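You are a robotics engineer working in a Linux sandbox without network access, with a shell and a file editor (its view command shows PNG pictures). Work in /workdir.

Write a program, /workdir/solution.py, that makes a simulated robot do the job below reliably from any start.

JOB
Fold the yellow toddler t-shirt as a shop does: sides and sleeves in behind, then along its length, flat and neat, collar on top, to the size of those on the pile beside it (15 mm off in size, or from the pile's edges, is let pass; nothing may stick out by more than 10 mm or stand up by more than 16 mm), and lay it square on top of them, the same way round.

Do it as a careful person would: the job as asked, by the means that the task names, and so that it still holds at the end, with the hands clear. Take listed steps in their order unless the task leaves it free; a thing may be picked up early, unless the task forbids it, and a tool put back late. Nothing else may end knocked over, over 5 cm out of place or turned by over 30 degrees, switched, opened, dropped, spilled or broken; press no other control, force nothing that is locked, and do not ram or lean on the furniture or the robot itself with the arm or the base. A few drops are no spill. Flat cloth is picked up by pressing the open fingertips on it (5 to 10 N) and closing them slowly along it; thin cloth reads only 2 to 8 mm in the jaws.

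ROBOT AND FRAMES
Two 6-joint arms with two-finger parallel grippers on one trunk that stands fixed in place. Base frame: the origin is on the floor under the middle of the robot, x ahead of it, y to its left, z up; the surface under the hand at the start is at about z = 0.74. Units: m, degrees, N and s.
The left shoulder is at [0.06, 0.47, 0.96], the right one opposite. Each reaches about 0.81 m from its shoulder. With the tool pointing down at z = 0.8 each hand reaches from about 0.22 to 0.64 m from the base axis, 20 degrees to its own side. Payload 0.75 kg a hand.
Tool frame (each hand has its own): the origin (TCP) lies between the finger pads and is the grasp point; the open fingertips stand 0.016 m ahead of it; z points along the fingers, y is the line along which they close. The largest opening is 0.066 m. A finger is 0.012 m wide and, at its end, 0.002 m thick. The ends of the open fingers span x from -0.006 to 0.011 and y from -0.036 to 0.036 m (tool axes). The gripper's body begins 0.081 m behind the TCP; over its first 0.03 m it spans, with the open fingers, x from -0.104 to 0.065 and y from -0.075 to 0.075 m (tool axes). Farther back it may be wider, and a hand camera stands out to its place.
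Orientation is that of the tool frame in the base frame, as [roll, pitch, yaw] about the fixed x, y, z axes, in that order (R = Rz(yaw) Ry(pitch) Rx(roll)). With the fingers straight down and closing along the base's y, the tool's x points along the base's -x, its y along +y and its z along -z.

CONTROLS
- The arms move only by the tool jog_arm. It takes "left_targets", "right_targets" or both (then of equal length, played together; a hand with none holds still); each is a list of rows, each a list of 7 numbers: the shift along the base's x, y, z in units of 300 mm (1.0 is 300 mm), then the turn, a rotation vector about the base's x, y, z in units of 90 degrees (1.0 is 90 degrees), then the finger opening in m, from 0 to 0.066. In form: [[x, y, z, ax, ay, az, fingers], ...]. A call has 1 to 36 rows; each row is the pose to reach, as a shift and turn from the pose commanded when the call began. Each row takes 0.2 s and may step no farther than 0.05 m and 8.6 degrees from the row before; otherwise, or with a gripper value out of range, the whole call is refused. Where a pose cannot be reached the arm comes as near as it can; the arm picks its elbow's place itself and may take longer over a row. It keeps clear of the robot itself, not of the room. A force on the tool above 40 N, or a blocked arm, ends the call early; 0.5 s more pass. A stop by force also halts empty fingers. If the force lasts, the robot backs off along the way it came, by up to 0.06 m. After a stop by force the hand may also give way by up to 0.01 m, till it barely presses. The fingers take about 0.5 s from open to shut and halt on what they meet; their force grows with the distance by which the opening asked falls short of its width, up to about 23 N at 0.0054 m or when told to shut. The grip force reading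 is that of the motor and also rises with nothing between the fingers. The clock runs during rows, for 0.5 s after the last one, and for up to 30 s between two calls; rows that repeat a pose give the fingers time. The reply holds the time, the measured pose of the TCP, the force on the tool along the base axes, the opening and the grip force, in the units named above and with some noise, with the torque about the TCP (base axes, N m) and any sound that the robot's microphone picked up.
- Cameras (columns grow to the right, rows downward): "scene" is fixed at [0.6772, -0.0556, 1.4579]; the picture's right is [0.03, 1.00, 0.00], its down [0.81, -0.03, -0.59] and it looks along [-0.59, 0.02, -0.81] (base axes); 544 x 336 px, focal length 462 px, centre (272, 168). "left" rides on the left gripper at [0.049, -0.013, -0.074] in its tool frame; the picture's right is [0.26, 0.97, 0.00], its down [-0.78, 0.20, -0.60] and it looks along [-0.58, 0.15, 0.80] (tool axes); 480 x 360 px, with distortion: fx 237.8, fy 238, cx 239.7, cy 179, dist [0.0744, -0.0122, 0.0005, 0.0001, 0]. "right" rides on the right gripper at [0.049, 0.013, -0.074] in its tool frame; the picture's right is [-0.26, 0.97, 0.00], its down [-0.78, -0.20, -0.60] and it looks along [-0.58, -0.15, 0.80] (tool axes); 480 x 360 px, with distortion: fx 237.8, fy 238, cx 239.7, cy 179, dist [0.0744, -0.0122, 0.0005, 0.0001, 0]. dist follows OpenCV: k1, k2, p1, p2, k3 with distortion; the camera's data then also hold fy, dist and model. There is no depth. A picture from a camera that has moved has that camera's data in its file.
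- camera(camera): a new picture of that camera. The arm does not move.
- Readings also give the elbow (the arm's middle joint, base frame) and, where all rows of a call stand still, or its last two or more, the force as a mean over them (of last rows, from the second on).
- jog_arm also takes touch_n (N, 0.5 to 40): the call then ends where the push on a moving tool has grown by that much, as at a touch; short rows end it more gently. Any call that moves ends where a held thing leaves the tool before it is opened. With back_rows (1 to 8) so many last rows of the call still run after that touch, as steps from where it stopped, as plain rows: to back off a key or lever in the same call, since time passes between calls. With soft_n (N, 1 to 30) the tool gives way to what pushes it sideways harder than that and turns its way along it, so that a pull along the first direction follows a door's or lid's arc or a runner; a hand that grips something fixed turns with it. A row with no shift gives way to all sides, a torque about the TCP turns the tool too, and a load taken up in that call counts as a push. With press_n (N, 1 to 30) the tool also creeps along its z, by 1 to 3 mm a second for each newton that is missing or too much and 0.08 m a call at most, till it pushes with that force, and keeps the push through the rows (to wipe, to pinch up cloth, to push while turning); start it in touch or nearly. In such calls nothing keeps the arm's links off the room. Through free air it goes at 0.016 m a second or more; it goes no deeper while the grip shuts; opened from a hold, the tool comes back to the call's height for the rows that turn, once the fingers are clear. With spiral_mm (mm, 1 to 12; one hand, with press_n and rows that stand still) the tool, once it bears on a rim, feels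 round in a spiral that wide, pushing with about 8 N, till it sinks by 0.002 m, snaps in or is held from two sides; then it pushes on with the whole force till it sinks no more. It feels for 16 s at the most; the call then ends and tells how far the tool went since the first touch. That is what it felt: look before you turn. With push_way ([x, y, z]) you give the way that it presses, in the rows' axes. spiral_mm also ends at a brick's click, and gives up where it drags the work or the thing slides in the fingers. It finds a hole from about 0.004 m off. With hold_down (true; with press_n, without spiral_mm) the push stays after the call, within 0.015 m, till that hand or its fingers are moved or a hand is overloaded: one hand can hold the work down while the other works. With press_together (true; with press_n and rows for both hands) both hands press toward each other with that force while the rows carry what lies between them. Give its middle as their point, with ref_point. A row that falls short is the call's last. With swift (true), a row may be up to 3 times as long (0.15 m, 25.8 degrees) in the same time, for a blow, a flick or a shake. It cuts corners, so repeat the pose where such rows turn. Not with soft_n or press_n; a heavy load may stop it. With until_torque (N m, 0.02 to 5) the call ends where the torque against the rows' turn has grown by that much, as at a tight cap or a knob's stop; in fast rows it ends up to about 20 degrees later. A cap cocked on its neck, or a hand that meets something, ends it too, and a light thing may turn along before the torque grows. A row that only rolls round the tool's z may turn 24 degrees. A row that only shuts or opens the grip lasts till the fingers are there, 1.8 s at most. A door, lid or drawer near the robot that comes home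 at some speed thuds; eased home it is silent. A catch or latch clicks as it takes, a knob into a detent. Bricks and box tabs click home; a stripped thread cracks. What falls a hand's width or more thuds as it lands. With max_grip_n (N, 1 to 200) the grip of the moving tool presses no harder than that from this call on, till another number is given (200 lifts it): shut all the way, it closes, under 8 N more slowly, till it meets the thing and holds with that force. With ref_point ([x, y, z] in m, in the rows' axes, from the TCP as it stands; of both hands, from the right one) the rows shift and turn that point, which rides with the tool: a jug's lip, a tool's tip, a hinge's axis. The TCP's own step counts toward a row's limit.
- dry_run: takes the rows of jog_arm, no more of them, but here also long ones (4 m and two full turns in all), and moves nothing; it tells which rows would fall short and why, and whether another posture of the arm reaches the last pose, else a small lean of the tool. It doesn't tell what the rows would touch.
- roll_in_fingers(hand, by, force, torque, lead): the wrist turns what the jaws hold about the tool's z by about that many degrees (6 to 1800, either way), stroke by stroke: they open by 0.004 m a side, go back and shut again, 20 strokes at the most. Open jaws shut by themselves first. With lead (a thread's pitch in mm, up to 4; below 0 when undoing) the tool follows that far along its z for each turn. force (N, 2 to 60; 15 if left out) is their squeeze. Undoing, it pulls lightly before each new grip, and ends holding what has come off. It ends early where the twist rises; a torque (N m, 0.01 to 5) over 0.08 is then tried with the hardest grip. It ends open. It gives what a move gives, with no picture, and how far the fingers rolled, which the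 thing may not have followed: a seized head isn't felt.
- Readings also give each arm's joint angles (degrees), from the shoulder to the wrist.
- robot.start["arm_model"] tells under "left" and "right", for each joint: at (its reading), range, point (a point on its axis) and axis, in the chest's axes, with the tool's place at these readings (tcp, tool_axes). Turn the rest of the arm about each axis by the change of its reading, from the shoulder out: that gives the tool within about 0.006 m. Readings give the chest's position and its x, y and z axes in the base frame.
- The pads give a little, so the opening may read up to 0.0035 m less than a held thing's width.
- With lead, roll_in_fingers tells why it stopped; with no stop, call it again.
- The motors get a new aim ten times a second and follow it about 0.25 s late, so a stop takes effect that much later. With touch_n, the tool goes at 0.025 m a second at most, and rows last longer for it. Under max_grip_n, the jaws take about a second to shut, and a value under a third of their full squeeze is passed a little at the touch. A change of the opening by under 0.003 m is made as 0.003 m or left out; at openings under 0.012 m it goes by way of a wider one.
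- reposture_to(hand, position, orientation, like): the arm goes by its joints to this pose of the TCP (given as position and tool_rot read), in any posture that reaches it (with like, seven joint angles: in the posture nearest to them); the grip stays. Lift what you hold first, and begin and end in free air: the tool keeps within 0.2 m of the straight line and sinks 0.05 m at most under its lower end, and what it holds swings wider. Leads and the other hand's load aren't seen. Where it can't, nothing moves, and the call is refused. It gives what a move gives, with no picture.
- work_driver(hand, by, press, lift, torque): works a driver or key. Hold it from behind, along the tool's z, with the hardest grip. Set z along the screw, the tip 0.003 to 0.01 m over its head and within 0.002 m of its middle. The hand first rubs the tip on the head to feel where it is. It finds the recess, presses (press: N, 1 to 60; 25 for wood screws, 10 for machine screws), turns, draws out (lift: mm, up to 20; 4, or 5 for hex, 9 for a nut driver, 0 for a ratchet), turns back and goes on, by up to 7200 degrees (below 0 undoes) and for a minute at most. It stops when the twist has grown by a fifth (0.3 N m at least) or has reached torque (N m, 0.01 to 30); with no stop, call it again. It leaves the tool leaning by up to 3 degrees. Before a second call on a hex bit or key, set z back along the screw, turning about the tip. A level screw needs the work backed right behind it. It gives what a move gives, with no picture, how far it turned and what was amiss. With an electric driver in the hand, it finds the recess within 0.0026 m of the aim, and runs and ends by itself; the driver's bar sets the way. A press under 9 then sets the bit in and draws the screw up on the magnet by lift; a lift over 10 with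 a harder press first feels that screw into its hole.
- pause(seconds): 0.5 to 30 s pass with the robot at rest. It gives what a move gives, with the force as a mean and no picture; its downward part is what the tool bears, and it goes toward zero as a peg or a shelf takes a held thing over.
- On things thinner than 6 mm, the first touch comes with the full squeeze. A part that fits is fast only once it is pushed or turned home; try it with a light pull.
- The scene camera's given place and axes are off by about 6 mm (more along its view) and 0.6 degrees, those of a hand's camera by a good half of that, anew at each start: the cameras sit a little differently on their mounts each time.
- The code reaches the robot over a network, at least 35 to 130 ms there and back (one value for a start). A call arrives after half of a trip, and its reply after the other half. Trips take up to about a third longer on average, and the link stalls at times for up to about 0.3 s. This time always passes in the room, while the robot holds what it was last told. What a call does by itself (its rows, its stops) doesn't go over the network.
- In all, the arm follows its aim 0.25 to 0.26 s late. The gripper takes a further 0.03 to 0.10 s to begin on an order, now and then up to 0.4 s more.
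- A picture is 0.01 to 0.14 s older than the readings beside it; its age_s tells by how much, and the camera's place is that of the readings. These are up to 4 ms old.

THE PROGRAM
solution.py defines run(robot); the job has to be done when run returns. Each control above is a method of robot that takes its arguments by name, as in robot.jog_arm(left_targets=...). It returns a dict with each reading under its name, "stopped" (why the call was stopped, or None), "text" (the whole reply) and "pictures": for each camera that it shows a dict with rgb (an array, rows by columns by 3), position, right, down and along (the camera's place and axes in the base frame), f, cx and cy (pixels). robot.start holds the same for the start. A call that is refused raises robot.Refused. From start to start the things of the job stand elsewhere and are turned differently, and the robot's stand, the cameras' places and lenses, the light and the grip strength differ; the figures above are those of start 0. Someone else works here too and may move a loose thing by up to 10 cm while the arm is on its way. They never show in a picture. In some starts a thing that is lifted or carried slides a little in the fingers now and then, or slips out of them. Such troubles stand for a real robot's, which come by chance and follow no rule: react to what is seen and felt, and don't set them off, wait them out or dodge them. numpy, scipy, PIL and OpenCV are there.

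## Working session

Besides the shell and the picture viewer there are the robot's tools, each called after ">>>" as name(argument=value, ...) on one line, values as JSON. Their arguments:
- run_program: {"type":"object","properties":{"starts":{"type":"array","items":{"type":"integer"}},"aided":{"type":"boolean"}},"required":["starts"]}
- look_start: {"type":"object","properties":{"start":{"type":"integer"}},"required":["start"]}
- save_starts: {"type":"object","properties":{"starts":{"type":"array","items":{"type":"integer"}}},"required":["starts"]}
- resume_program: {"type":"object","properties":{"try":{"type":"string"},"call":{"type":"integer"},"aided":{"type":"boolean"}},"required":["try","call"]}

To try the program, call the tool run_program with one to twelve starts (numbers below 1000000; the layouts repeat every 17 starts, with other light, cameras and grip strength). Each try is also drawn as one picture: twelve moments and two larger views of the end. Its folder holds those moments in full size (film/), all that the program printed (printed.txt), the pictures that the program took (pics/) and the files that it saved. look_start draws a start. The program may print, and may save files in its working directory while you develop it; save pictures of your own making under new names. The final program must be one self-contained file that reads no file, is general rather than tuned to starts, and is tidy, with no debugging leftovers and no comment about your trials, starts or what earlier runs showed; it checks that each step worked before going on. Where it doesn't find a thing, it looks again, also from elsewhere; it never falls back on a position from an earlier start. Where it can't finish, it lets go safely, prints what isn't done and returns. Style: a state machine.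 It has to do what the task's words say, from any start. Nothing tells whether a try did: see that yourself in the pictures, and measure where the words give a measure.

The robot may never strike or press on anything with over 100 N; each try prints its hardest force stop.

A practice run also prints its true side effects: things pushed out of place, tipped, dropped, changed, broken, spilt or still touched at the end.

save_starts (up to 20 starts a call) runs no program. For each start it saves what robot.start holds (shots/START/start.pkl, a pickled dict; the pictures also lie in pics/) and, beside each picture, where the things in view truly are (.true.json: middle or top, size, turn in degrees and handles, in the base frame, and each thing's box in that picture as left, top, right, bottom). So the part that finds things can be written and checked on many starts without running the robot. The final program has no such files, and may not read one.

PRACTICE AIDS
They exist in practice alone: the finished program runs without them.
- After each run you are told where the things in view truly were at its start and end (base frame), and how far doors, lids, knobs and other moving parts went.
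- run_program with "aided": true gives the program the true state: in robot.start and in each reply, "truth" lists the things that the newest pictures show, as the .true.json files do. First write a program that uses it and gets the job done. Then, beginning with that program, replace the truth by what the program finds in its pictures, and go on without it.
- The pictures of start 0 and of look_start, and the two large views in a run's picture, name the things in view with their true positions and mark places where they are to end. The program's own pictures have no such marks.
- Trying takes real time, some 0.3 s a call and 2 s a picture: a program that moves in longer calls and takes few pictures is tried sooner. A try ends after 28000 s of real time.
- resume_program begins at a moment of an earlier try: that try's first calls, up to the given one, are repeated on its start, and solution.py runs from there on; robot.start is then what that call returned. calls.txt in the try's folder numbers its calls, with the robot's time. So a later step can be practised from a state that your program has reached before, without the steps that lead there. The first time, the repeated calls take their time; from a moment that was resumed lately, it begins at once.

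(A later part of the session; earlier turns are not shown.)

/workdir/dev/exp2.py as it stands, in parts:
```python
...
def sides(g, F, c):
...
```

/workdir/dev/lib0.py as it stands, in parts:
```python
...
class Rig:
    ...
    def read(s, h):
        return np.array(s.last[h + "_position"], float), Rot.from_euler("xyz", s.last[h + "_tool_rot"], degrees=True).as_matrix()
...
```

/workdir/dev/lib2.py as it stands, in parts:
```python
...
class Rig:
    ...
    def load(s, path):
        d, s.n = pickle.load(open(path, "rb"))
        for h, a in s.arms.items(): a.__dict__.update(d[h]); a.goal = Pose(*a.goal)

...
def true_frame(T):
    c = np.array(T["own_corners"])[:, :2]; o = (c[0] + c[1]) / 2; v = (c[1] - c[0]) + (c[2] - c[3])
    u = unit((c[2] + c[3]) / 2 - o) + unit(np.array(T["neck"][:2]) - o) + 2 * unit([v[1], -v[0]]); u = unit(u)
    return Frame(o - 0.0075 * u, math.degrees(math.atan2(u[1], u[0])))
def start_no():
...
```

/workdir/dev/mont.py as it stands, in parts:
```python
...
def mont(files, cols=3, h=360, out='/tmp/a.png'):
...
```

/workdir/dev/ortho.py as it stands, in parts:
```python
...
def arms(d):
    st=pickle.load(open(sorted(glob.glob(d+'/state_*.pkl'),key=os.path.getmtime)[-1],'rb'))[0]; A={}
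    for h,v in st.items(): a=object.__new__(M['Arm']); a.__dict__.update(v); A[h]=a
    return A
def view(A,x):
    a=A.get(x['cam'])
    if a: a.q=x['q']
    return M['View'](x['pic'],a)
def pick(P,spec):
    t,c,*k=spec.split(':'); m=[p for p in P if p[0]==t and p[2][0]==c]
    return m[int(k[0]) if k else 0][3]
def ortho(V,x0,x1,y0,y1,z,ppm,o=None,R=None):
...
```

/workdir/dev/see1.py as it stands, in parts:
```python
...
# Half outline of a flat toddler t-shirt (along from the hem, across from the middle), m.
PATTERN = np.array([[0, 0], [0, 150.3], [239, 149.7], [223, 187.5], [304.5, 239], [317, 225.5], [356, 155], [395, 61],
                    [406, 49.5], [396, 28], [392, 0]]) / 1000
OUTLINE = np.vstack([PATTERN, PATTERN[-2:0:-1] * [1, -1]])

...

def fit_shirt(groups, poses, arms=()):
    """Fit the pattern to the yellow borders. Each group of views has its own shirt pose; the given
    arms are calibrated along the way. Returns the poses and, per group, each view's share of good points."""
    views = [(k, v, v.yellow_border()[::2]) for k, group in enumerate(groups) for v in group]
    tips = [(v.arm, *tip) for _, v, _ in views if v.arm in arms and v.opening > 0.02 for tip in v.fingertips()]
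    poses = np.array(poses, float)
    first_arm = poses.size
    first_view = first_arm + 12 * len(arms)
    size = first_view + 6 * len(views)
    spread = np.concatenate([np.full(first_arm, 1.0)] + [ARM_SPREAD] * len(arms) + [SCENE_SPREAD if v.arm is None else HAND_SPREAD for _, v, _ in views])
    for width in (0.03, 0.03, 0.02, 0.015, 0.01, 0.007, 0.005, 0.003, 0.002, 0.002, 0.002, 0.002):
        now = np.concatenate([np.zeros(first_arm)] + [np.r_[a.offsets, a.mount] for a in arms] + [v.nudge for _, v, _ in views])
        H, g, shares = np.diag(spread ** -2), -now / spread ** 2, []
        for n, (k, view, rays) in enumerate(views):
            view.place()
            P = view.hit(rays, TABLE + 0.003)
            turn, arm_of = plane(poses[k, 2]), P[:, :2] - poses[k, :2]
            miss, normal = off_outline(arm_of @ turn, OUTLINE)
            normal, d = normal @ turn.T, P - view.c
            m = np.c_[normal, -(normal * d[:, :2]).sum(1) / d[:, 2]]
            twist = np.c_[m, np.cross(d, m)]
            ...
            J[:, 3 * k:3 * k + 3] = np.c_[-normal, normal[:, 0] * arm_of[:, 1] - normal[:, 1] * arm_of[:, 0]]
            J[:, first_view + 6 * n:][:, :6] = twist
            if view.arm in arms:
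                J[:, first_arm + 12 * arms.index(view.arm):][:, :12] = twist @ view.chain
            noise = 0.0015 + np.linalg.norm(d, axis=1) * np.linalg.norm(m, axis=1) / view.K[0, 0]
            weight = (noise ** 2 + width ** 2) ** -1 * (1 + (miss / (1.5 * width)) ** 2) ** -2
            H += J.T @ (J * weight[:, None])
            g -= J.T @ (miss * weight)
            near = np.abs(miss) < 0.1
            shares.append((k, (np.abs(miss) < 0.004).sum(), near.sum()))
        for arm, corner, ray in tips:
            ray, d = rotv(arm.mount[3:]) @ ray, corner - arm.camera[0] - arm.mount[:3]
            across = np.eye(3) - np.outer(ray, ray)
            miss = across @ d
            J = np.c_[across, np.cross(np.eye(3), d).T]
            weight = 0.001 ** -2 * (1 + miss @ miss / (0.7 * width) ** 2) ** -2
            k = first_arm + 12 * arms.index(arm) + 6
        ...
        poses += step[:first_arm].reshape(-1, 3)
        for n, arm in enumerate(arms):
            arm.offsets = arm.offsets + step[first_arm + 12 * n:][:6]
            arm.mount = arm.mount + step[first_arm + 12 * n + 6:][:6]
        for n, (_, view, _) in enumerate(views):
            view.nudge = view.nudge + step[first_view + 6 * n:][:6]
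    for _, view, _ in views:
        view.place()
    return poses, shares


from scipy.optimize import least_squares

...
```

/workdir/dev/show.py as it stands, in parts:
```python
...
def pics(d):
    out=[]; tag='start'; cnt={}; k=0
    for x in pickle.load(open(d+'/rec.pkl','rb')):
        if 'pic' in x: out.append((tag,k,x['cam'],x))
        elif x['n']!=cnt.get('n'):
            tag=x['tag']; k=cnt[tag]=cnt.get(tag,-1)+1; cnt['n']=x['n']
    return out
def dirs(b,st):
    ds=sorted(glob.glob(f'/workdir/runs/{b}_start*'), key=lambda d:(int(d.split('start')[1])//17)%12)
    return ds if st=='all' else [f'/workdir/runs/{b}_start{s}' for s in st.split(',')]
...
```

View /tmp/a.png

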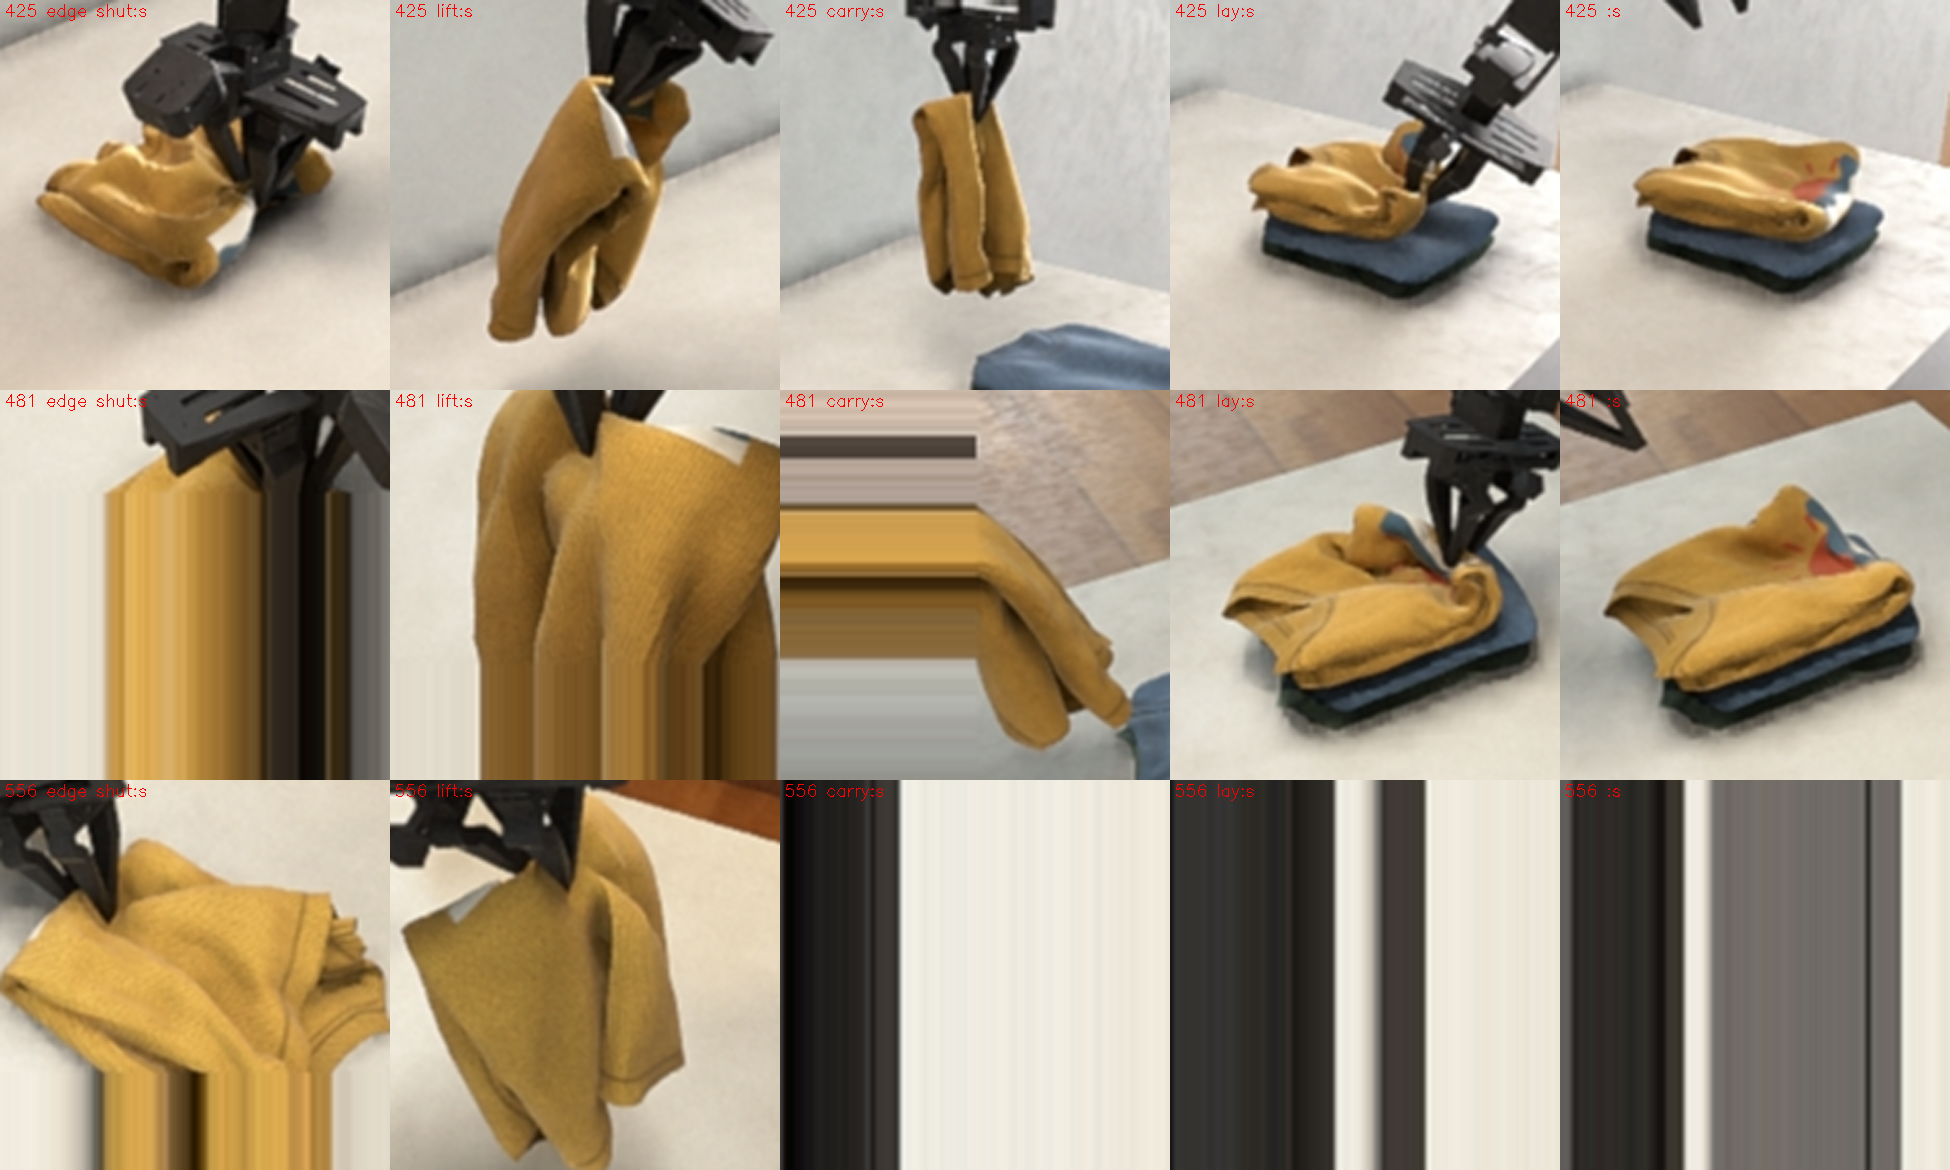

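```bash
cd /workdir/runs; for d in 012_start*; do echo "=== $d"; sed -n '1,/saved drag/p' $d/log.txt | grep -E "FIT" | cut -c1-75; grep -E "PILE" $d/log.txt | cut -c1-120; python3 - <<E
import pickle
last={}
for x in pickle.load(open('$d/rec.pkl','rb')):
    if 'pic' in x and x['truth']:
        t=x['truth']; t=t['things'] if isinstance(t,dict) else t
        for q in t:
            if 'yellow' not in q['name']:
                k=(q['centre'],q['yaw'])
                if last.get(q['name'])!=k: print('   ',x['n'],q['name'][7:12],k)
                last[q['name']]=k
E
done 2>&1 | head -120; python3 -c "
import pickle; d=pickle.load(open('/workdir/shots/3/start.pkl','rb')); print(d['arm_model']['right'])"
```

```text
=== 012_start409
    FIT survey err [-3.8  2. ] 0.2 at [ 0.223 -0.008  0.74 ] 1.7 [ 0.4 -0.3
    FIT relook err [-2.3  1.3] 0.1 at [ 0.275 -0.001  0.74 ] -0.0 [ 0.5 -0.
    PILE {'name': 'folded blue t-shirt', 'centre': [0.45, -0.418, 0.77], 'size': [0.18, 0.199, 0.02], 'yaw': -73.0, 'til
    2 blue  ([0.45, -0.418, 0.77], -73.0)
    5 green ([0.457, -0.419, 0.75], -76.0)
=== 012_start425
    FIT survey err [-5.6  4. ] 0.2 at [ 0.202 -0.019  0.74 ] 11.6 [-0.1 -0.
    FIT relook err [-5.6  4.1] 0.1 at [0.274 0.    0.74 ] 0.3 [-0.1 -0.2 -0
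    PILE {'name': 'folded blue t-shirt', 'centre': [0.438, -0.461, 0.77], 'size': [0.18, 0.199, 0.02], 'yaw': -94.0, 'ti
    5 blue  ([0.438, -0.461, 0.77], -94.0)
    5 green ([0.443, -0.468, 0.75], -96.0)
=== 012_start445
    FIT survey err [-4.  -2.4] -0.2 at [0.222 0.071 0.74 ] -9.6 [-0.1 -0.2 
    FIT relook err [-3.4 -2.7] -0.2 at [0.277 0.011 0.74 ] -0.6 [-0.3 -0.1 
    PILE {'name': 'folded blue t-shirt', 'centre': [0.5, -0.384, 0.77], 'size': [0.18, 0.199, 0.02], 'yaw': -70.0, 'tilt
    2 blue  ([0.5, -0.384, 0.77], -70.0)
    5 green ([0.508, -0.385, 0.75], -73.0)
=== 012_start463
    FIT survey err [-4.4  3.4] 1.0 at [ 0.209 -0.04   0.74 ] 9.6 [ 0.1 -0.3
    FIT relook err [-1.5  4.9] 0.8 at [0.276 0.002 0.74 ] -0.3 [-0.2 -0.1 -
    PILE {'name': 'folded blue t-shirt', 'centre': [0.375, -0.401, 0.77], 'size': [0.18, 0.199, 0.02], 'yaw': -79.0, 'ti
    2 blue  ([0.375, -0.401, 0.77], -79.0)
    5 green ([0.382, -0.403, 0.75], -82.0)
=== 012_start481
    FIT survey err [ 0.9 -0.4] -0.2 at [ 0.214 -0.057  0.74 ] -8.9 [-0.1 -0
    FIT relook err [0.4 0.3] -0.1 at [ 0.276 -0.007  0.74 ] 0.7 [ 0.  -0.5 
    PILE {'name': 'folded blue t-shirt', 'centre': [0.434, -0.456, 0.77], 'size': [0.18, 0.199, 0.02], 'yaw': -96.0, 'ti
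    5 blue  ([0.434, -0.456, 0.77], -96.0)
    5 green ([0.438, -0.463, 0.75], -98.0)
=== 012_start502
    FIT survey err [1.1 2.6] 0.2 at [0.234 0.041 0.74 ] -3.7 [ 0.4 -0.2 -0.
    FIT relook err [2.3 2.1] 0.3 at [0.274 0.012 0.74 ] -1.1 [ 0.2 -0.2 -0.
    PILE {'name': 'folded blue t-shirt', 'centre': [0.484, -0.399, 0.77], 'size': [0.18, 0.199, 0.02], 'yaw': -100.0, 't
    2 blue  ([0.484, -0.399, 0.77], -100.0)
    5 green ([0.488, -0.406, 0.75], -102.0)
=== 012_start517
    FIT survey err [-4.1 -3.7] -0.0 at [0.194 0.02  0.74 ] -1.6 [-0.6 -0.4 
    FIT relook err [-2.3 -3.3] 0.0 at [0.275 0.004 0.74 ] -0.6 [-0.9 -0.4 -
    PILE {'name': 'folded blue t-shirt', 'centre': [0.337, -0.364, 0.77], 'size': [0.18, 0.199, 0.02], 'yaw': -73.0, 'ti
    2 blue  ([0.337, -0.364, 0.77], -73.0)
    2 green ([0.345, -0.364, 0.75], -75.0)
=== 012_start535
    FIT survey err [-5.4  4.7] 0.4 at [ 0.211 -0.006  0.74 ] 16.6 [ 0.5 -0.
    FIT relook err [-5.3  4.4] 0.2 at [0.273 0.005 0.74 ] -0.7 [ 0.5 -0.1 -
    PILE {'name': 'folded blue t-shirt', 'centre': [0.298, -0.39, 0.77], 'size': [0.18, 0.199, 0.02], 'yaw': -118.0, 'ti
    2 blue  ([0.298, -0.39, 0.77], -118.0)
    5 green ([0.295, -0.398, 0.75], -121.0)
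=== 012_start556
    FIT survey err [-2.8 -1.1] -0.1 at [0.246 0.032 0.74 ] -0.9 [ 0.5 -0.5 
    FIT relook err [-6.1 -1.9] 0.1 at [0.274 0.013 0.74 ] -1.5 [ 0.3 -0.5 -
    FIT relook err [-5.7 -0.1] -0.1 at [0.276 0.013 0.74 ] -1.3 [ 0.2 -0.6 
    FIT relook err [-5.  -0.1] -0.0 at [0.276 0.013 0.74 ] -1.2 [ 0.2 -0.6 
    PILE {'name': 'folded blue t-shirt', 'centre': [0.379, -0.396, 0.77], 'size': [0.18, 0.199, 0.02], 'yaw': -117.0, 't
    2 blue  ([0.379, -0.396, 0.77], -117.0)
    5 green ([0.376, -0.405, 0.75], -120.0)
=== 012_start574
    FIT survey err [-5.2 -0.5] 0.4 at [0.223 0.04  0.74 ] 2.3 [-0.6 -0.4 -0
    FIT relook err [-5.5 -0.2] 0.6 at [0.275 0.014 0.74 ] -0.7 [-0.7 -0.3 -
    FIT relook err [-5.7  0.5] 0.4 at [0.275 0.015 0.74 ] -1.7 [-0.7 -0.2 -
    FIT relook err [-5.8  0.2] 0.5 at [0.274 0.015 0.74 ] -1.5 [-0.8 -0.2 -
    PILE {'name': 'folded blue t-shirt', 'centre': [0.473, -0.401, 0.77], 'size': [0.18, 0.199, 0.02], 'yaw': -77.0, 'ti
    2 blue  ([0.473, -0.401, 0.77], -77.0)
    5 green ([0.481, -0.403, 0.75], -80.0)
=== 012_start594
    FIT survey err [-2.3  6.5] 0.4 at [ 0.257 -0.04   0.74 ] 2.4 [ 0.5 -0.6
    FIT relook err [-6.1  7. ] 0.3 at [ 0.276 -0.024  0.74 ] 2.2 [ 0.7 -0.5
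    FIT relook err [-6.1  6.3] 0.4 at [ 0.277 -0.022  0.74 ] 2.5 [ 0.7 -0.4
    FIT relook err [-6.2  5.3] 0.6 at [ 0.278 -0.022  0.74 ] 2.3 [ 0.8 -0.4
    PILE {'name': 'folded blue t-shirt', 'centre': [0.413, -0.443, 0.77], 'size': [0.18, 0.199, 0.02], 'yaw': -100.0, 't
    5 blue  ([0.413, -0.443, 0.77], -100.0)
    5 green ([0.416, -0.451, 0.75], -103.0)
=== 012_start605
    FIT survey err [6.6 3.6] 0.1 at [ 0.258 -0.068  0.74 ] 2.9 [-0.2 -0.6 -
    FIT relook err [2.8 4. ] 0.5 at [ 0.279 -0.033  0.74 ] 4.0 [-0.1 -0.5 -
    FIT relook err [1.2 3.5] 0.7 at [ 0.28  -0.025  0.74 ] 3.2 [ 0.  -0.5 -
    FIT relook err [1.8 1.7] 1.1 at [ 0.281 -0.026  0.74 ] 3.3 [ 0.1 -0.4 -
    PILE {'name': 'folded blue t-shirt', 'centre': [0.456, -0.434, 0.77], 'size': [0.18, 0.199, 0.02], 'yaw': -112.0, 't
    5 blue  ([0.456, -0.434, 0.77], -112.0)
    5 green ([0.455, -0.443, 0.75], -114.0)
{'at': [51.34, 13.38, 0.0, 74.72, 0.01, 93.16, 51.03], 'range': [[-175.0, 175.0], [-104.0, 70.0], [0.0, 0.0], [2.0, 178.0], [-175.0, 175.0], [-105.0, 126.0], [-175.0, 175.0]], 'point': [[0.06, -0.47, -0.048], [0.06, -0.47, 0.0], [0.06, -0.47, 0.0], [0.1395, -0.3706, 0.2781], [0.2644, -0.2145, 0.2847], [0.3268, -0.1364, 0.288], [0.3254, -0.1382, 0.1833]], 'axis': [[0.0, 0.0, 1.0], [-0.7809, 0.6247, 0.0], [0.0, 0.0, 0.0], [-0.7809, 0.6247, 0.0], [0.6243, 0.7804, 0.0332], [-0.7809, 0.6247, 0.0003], [-0.0139, -0.017, -0.9998]], 'slides': [False, False, False, False, False, False, False], 'tcp': [0.3241, -0.1398, 0.0883], 'tool_axes': [[-0.9999, -0.0044, 0.0132], [-0.0047, 0.9998, -0.017], [-0.0131, -0.017, -0.9998]]}
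```

```bash
cd /workdir/dev; cat > t5.py <<'E'
import sys; sys.path.insert(0,'/workdir/dev')
from show import *; from ortho import *
import matplotlib; 
E
python3 -c "import matplotlib" ; ls ../runs/012_start425; ls ../runs/012_start425/pics | head -5; python3 - <<'E'
import pickle, numpy as np, glob
for d in sorted(glob.glob('/workdir/runs/012_start*')):
    R=pickle.load(open(d+'/rec.pkl','rb')); P=[x for x in R if 'pic' in x]
    for k in (0,8):
        t=P[k]['truth']; t=t['things'] if isinstance(t,dict) else t; T=[q for q in t if 'yellow' in q['name']][0]
        c=np.array(T['own_corners'])[:,:2]; o=(c[0]+c[1])/2; n=np.array(T['neck'][:2]); u=(n-o)/np.linalg.norm(n-o); M=np.array([u,[-u[1],u[0]]])
        print(d[-3:],k,((np.vstack([c,n])-o)@M.T*1000).round().astype(int).tolist(), T['top_z'])
E
```

```text
calls.txt
film
film.png
log.txt
pics
printed.txt
rec.pkl
solution.py
state_carry.pkl
state_drag.pkl
state_edge.pkl
state_end.pkl
state_hem.pkl
state_length.pkl
state_sides.pkl
000_left.json
000_left.png
000_right.json
000_right.png
000_scene.json
409 0 [[0, -151], [0, 151], [305, 230], [306, -230], [385, 0]] 0.748
409 8 [[0, -151], [0, 151], [306, 228], [307, -228], [383, 0]] 0.748
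425 0 [[0, -151], [0, 151], [306, 230], [305, -231], [385, 0]] 0.748
425 8 [[1, -151], [-1, 151], [306, 229], [305, -230], [384, 0]] 0.748
445 0 [[0, -151], [0, 151], [306, 230], [306, -230], [385, 0]] 0.748
445 8 [[-1, -151], [1, 151], [307, 226], [306, -229], [382, 0]] 0.75
463 0 [[0, -151], [0, 151], [306, 230], [305, -231], [385, 0]] 0.748
463 8 [[-1, -151], [1, 151], [307, 227], [307, -226], [383, 0]] 0.748
481 0 [[0, -151], [0, 151], [306, 231], [306, -231], [385, 0]] 0.748
481 8 [[0, -150], [0, 150], [306, 230], [302, -228], [384, 0]] 0.751
502 0 [[0, -151], [0, 151], [305, 230], [306, -230], [384, 0]] 0.748
502 8 [[0, -151], [0, 151], [306, 225], [307, -230], [383, 0]] 0.75
517 0 [[0, -151], [0, 151], [306, 230], [306, -230], [385, 0]] 0.748
517 8 [[0, -151], [0, 151], [307, 225], [305, -230], [383, 0]] 0.749
535 0 [[0, -150], [0, 150], [305, 230], [306, -231], [385, 0]] 0.748
535 8 [[0, -151], [0, 151], [305, 227], [306, -230], [384, 0]] 0.75
556 0 [[0, -151], [0, 151], [306, 230], [306, -231], [385, 0]] 0.748
556 8 [[-1, -151], [1, 151], [301, 229], [305, -231], [382, 0]] 0.75
574 0 [[0, -151], [0, 151], [307, 230], [306, -231], [385, 0]] 0.748
574 8 [[0, -151], [0, 151], [305, 227], [307, -231], [384, 0]] 0.75
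594 0 [[0, -150], [0, 150], [306, 231], [306, -229], [385, 0]] 0.748
594 8 [[1, -150], [-1, 150], [306, 231], [299, -227], [382, 0]] 0.751
605 0 [[0, -151], [0, 151], [306, 230], [306, -230], [385, 0]] 0.748
605 8 [[2, -150], [-2, 150], [306, 232], [285, -222], [380, 0]] 0.756Traceback (most recent call last):
  File "<string>", line 1, in <module>
    import matplotlib
ModuleNotFoundError: No module named 'matplotlib'
```

```bash
cd /workdir/dev; cat > t5.py <<'E'
import sys; sys.path.insert(0,'/workdir/dev')
from show import *; from ortho import *
import inspect, math
src=open('see1.py').read(); f=src[src.index('def fit_shirt'):src.index('from scipy.optimize')]
f=f.replace('def fit_shirt(','def fit_fixed(').replace('np.full(first_arm, 1.0)','np.tile([0.0007,0.0007,0.002],len(poses))').replace('np.concatenate([np.zeros(first_arm)] + [np.r_[a.offsets','np.concatenate([(poses-poses0).ravel()] + [np.r_[a.offsets').replace('first_arm = poses.size','first_arm = poses.size; poses0=poses.copy()')
f=f.replace('H, g, shares = np.diag','C=np.zeros((size,22)); D=np.zeros((22,22)); e=np.zeros(22); H, g, shares = np.diag')
f=f.replace('            near = np.abs','''            K=dpat(arm_of @ turn); C+=J.T@(K*weight[:,None]); D+=K.T@(K*weight[:,None]); e-=K.T@(miss*weight)
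            near = np.abs''').replace('return poses, shares','Hi=np.linalg.inv(H); return poses, D-C.T@Hi@C, e-C.T@Hi@g')
exec(f,M)
def dpat(p):
    P=M['PATTERN']; p=np.c_[p[:,0],abs(p[:,1])]; sides=P[1:]-P[:-1]; d=p[:,None]-P[:-1]
    t=np.clip((d*sides).sum(-1)/(sides*sides).sum(-1),0,1); k=np.linalg.norm(d-t[...,None]*sides,axis=-1).argmin(1); i=np.arange(len(p))
    n=(sides[:,::-1]*[-1,1]/np.linalg.norm(sides,axis=1)[:,None])[k]; K=np.zeros((len(p),11,2)); t=t[i,k][:,None]
    K[i,k]=-n*(1-t); K[i,k+1]=-n*t; return K.reshape(len(p),22)
M['dpat']=dpat
def tp(x):
    t=x['truth']; t=t['things'] if isinstance(t,dict) else t; T=[q for q in t if 'yellow' in q['name']][0]
    c=np.array(T['own_corners'])[:,:2]; o=(c[0]+c[1])/2; u=np.array(T['neck'][:2])-o+(c[2]+c[3])/2-o; return np.r_[o,math.atan2(u[1],u[0])]
runs=[]
for d in dirs('012','all'):
    P=pics(d); A=arms(d); V=[]
    for p in P[:8]:
        a=A[p[2]]; a.opening=0.0659; V.append(view(A,p[3]))
    runs.append((d,V,A,tp(P[0][3])))
M['PATTERN']=M['PATTERN']-[0.007,0]
for it in range(4):
    P=M['PATTERN']; M['OUTLINE']=np.vstack([P,P[-2:0:-1]*[1,-1]]); D=np.eye(22)/0.002**2; D[1,1]=D[21,21]=1e14; e=np.zeros(22)
    for d,V,A,p in runs:
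        _,a,b=M['fit_fixed']([V],[p],list(A.values())); D+=a; e+=b
    M['PATTERN']=P+np.linalg.solve(D,e).reshape(11,2); print((M['PATTERN']*1000).round(1).tolist(),flush=True)
P=M['PATTERN']; M['OUTLINE']=np.vstack([P,P[-2:0:-1]*[1,-1]]); cal=[]
for d,V,A,p in runs:
    fixed=[np.r_[np.degrees(a.offsets),a.mount[:3]*1000,np.degrees(a.mount[3:])] for a in A.values()]; cal+=fixed
    q,_=M['fit_shirt']([V],[p],list(A.values())); print(d[-3:],((q[0]-p)*[1000,1000,57.3]).round(1))
print(np.mean(cal[::2],0).round(2),np.mean(cal[1::2],0).round(2),np.std(cal,0).round(2),sep='\n')
E
time python3 t5.py
```

```text
[[-3.6, 0.0], [-3.6, 150.6], [230.9, 150.4], [215.0, 187.9], [296.4, 239.4], [309.3, 225.4], [348.2, 155.0], [387.2, 61.7], [398.1, 49.8], [387.4, 27.9], [383.5, 0.0]]
[[-2.9, 0.0], [-2.9, 150.4], [230.5, 150.4], [214.7, 187.9], [295.9, 239.4], [308.8, 225.4], [347.8, 155.1], [386.8, 61.8], [397.9, 50.2], [386.8, 27.8], [383.1, 0.0]]
[[-2.8, 0.0], [-2.8, 150.3], [230.4, 150.4], [214.5, 187.9], [295.6, 239.4], [308.6, 225.6], [347.6, 155.3], [386.7, 61.8], [397.8, 50.3], [386.7, 27.7], [383.0, 0.0]]
[[-2.8, 0.0], [-2.8, 150.3], [230.3, 150.4], [214.4, 187.9], [295.5, 239.4], [308.4, 225.7], [347.4, 155.4], [386.6, 61.8], [397.7, 50.3], [386.5, 27.7], [382.9, 0.0]]
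409 [-1.2  1.3 -0.2]
425 [-2.5  2.5  0.1]
445 [ 0.1 -1.3 -0.2]
463 [-0.   2.8  0.8]
481 [ 3.7 -0.2 -0.2]
502 [5.9 2.8 0.3]
517 [ 0.4 -2.9  0.3]
535 [-4.1  2.6  0.2]
556 [-2.2 -1.2  0. ]
574 [-4.1  0.6  0.7]
594 [-3.1  6.3  0.2]
605 [ 6.6  3.3 -0.1]
[ 0.09 -0.1  -0.26 -0.43  0.95  0.47  2.95 -0.23 -0.15 -0.02 -0.14 -0.11]
[-0.18 -0.25 -0.09  0.85  0.4  -0.24  0.74 -0.16 -0.01 -0.04 -0.13  0.06]
[0.69 0.25 0.18 1.99 1.   1.96 3.5  2.13 2.88 0.14 0.12 0.11]
real	0m11.048s
user	0m14.224s
sys	0m0.487s
```

```bash
cd /workdir/dev; python3 show.py 012 409,425,445,463,517,535,556,605 4 330 :r:0 :r:1
```

```text
(no output)
```

View /tmp/a.png

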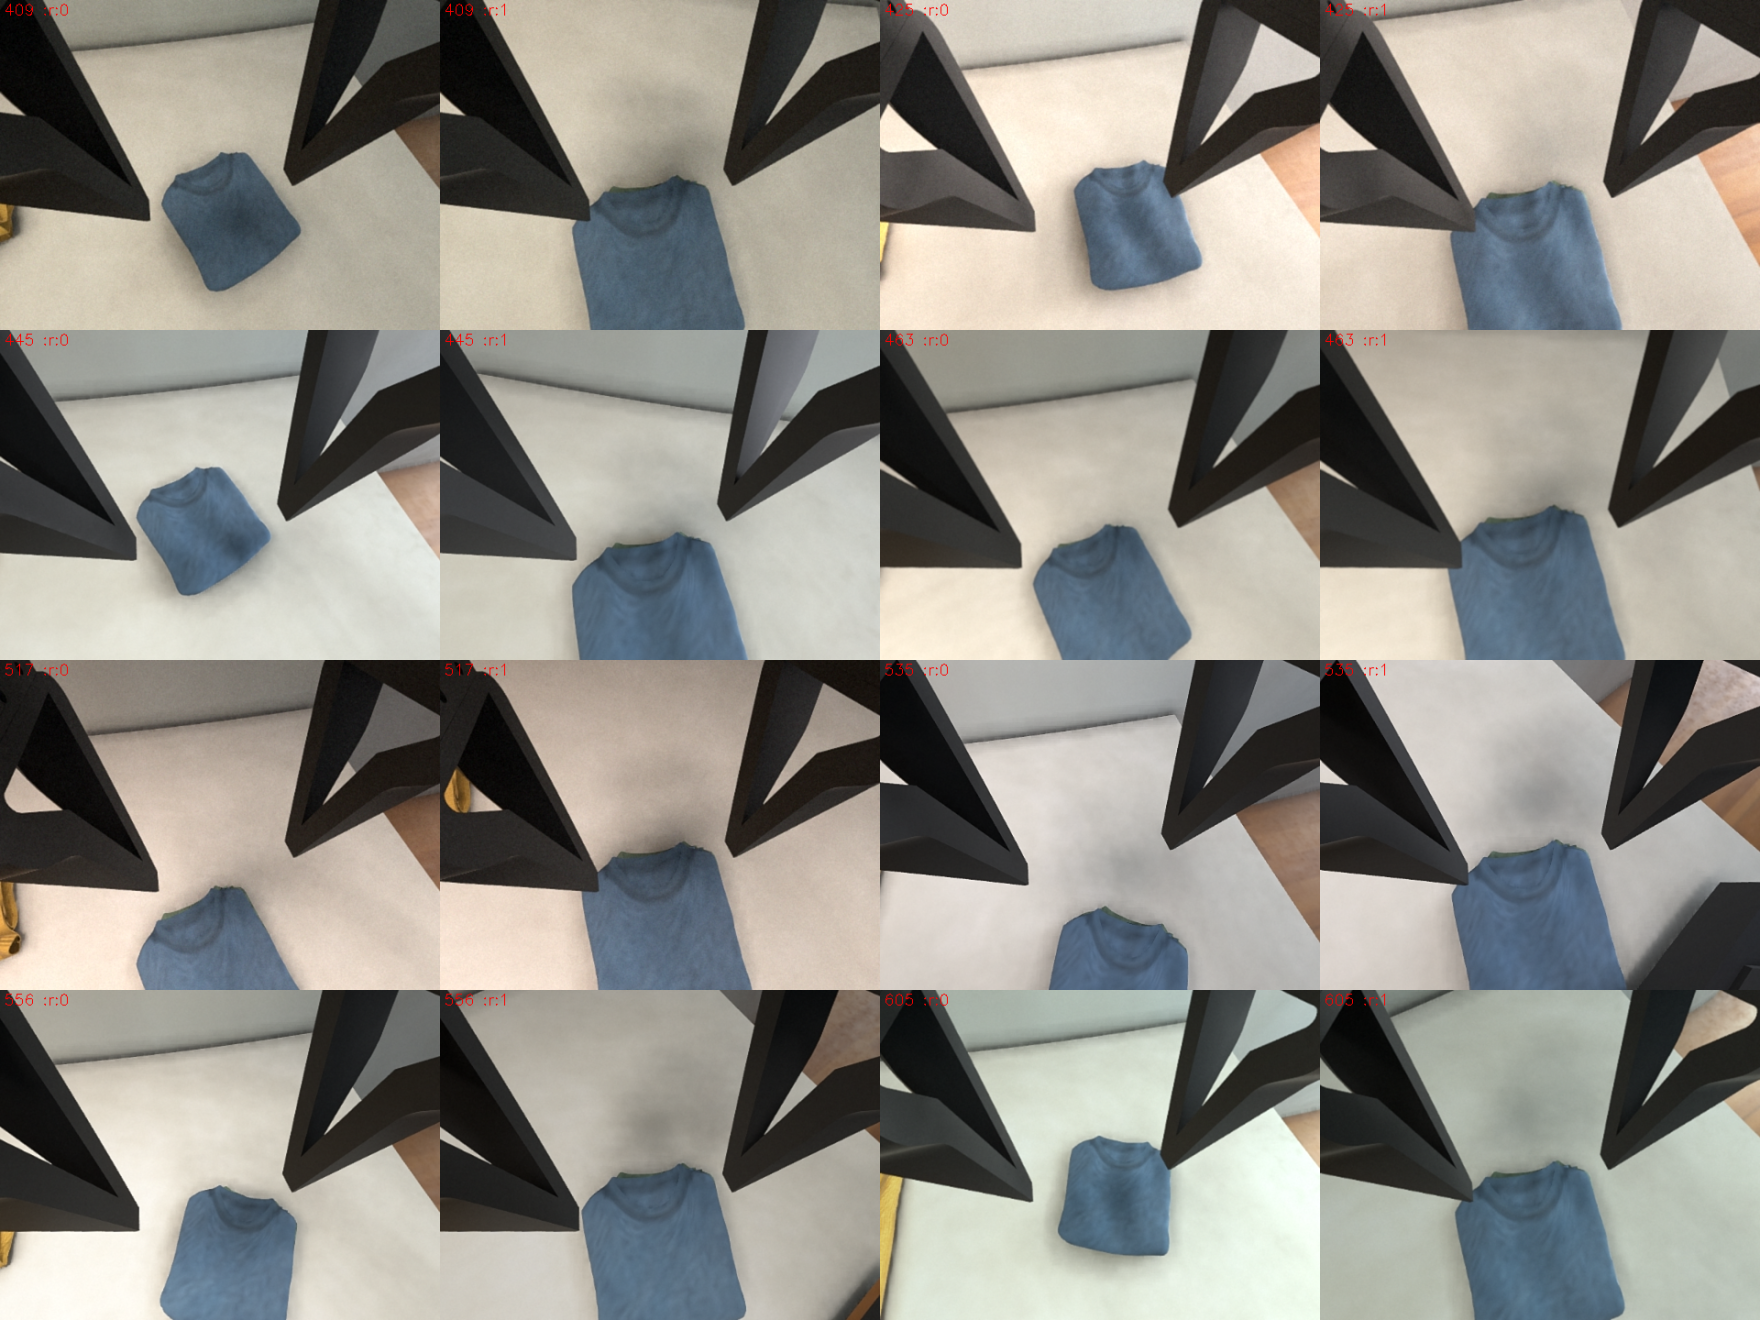

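```bash
cd /workdir/dev; python3 - <<'E'
import re
s=open('see1.py').read()
a=s.index('PATTERN = '); b=s.index('OUTLINE = ')
s=s[:a]+'''PATTERN = np.array([[0, 0], [0, 150.3], [233, 150.4], [217, 188], [298.5, 239.4], [311, 225.7], [350, 155.4], [389.4, 61.8],
                    [400.5, 50.3], [389.3, 27.7], [385.7, 0]]) / 1000
'''+s[b:]
open('see1.py','w').write(s)
s=open('lib2.py').read().replace('o - 0.0075 * u','o - 0.0028 * u'); open('lib2.py','w').write(s)
E
cat > t6.py <<'E'
import sys; sys.path.insert(0,'/workdir/dev')
from show import *; from ortho import *
ims=[]; allp=[]
for d in dirs('012','409,425,445,481,502,605'):
    P=pics(d); A=arms(d); x=pick(P,':r:0'); t=x['truth']; t=t['things'] if isinstance(t,dict) else t; B=[q for q in t if 'blue' in q['name']][0]
    v=view(A,x); R=M['rz'](B['yaw']+90); o=np.r_[B['centre'][:2],0]
    im=ortho([v],-0.15,0.15,-0.15,0.15,0.772,2000,o,R)
    cv2.rectangle(im,(300-180,300-199),(300+180,300+199),(0,0,255),1); ims.append(im)
mont(ims,3,600)
E
python3 t6.py
```

```text
(no output)
```

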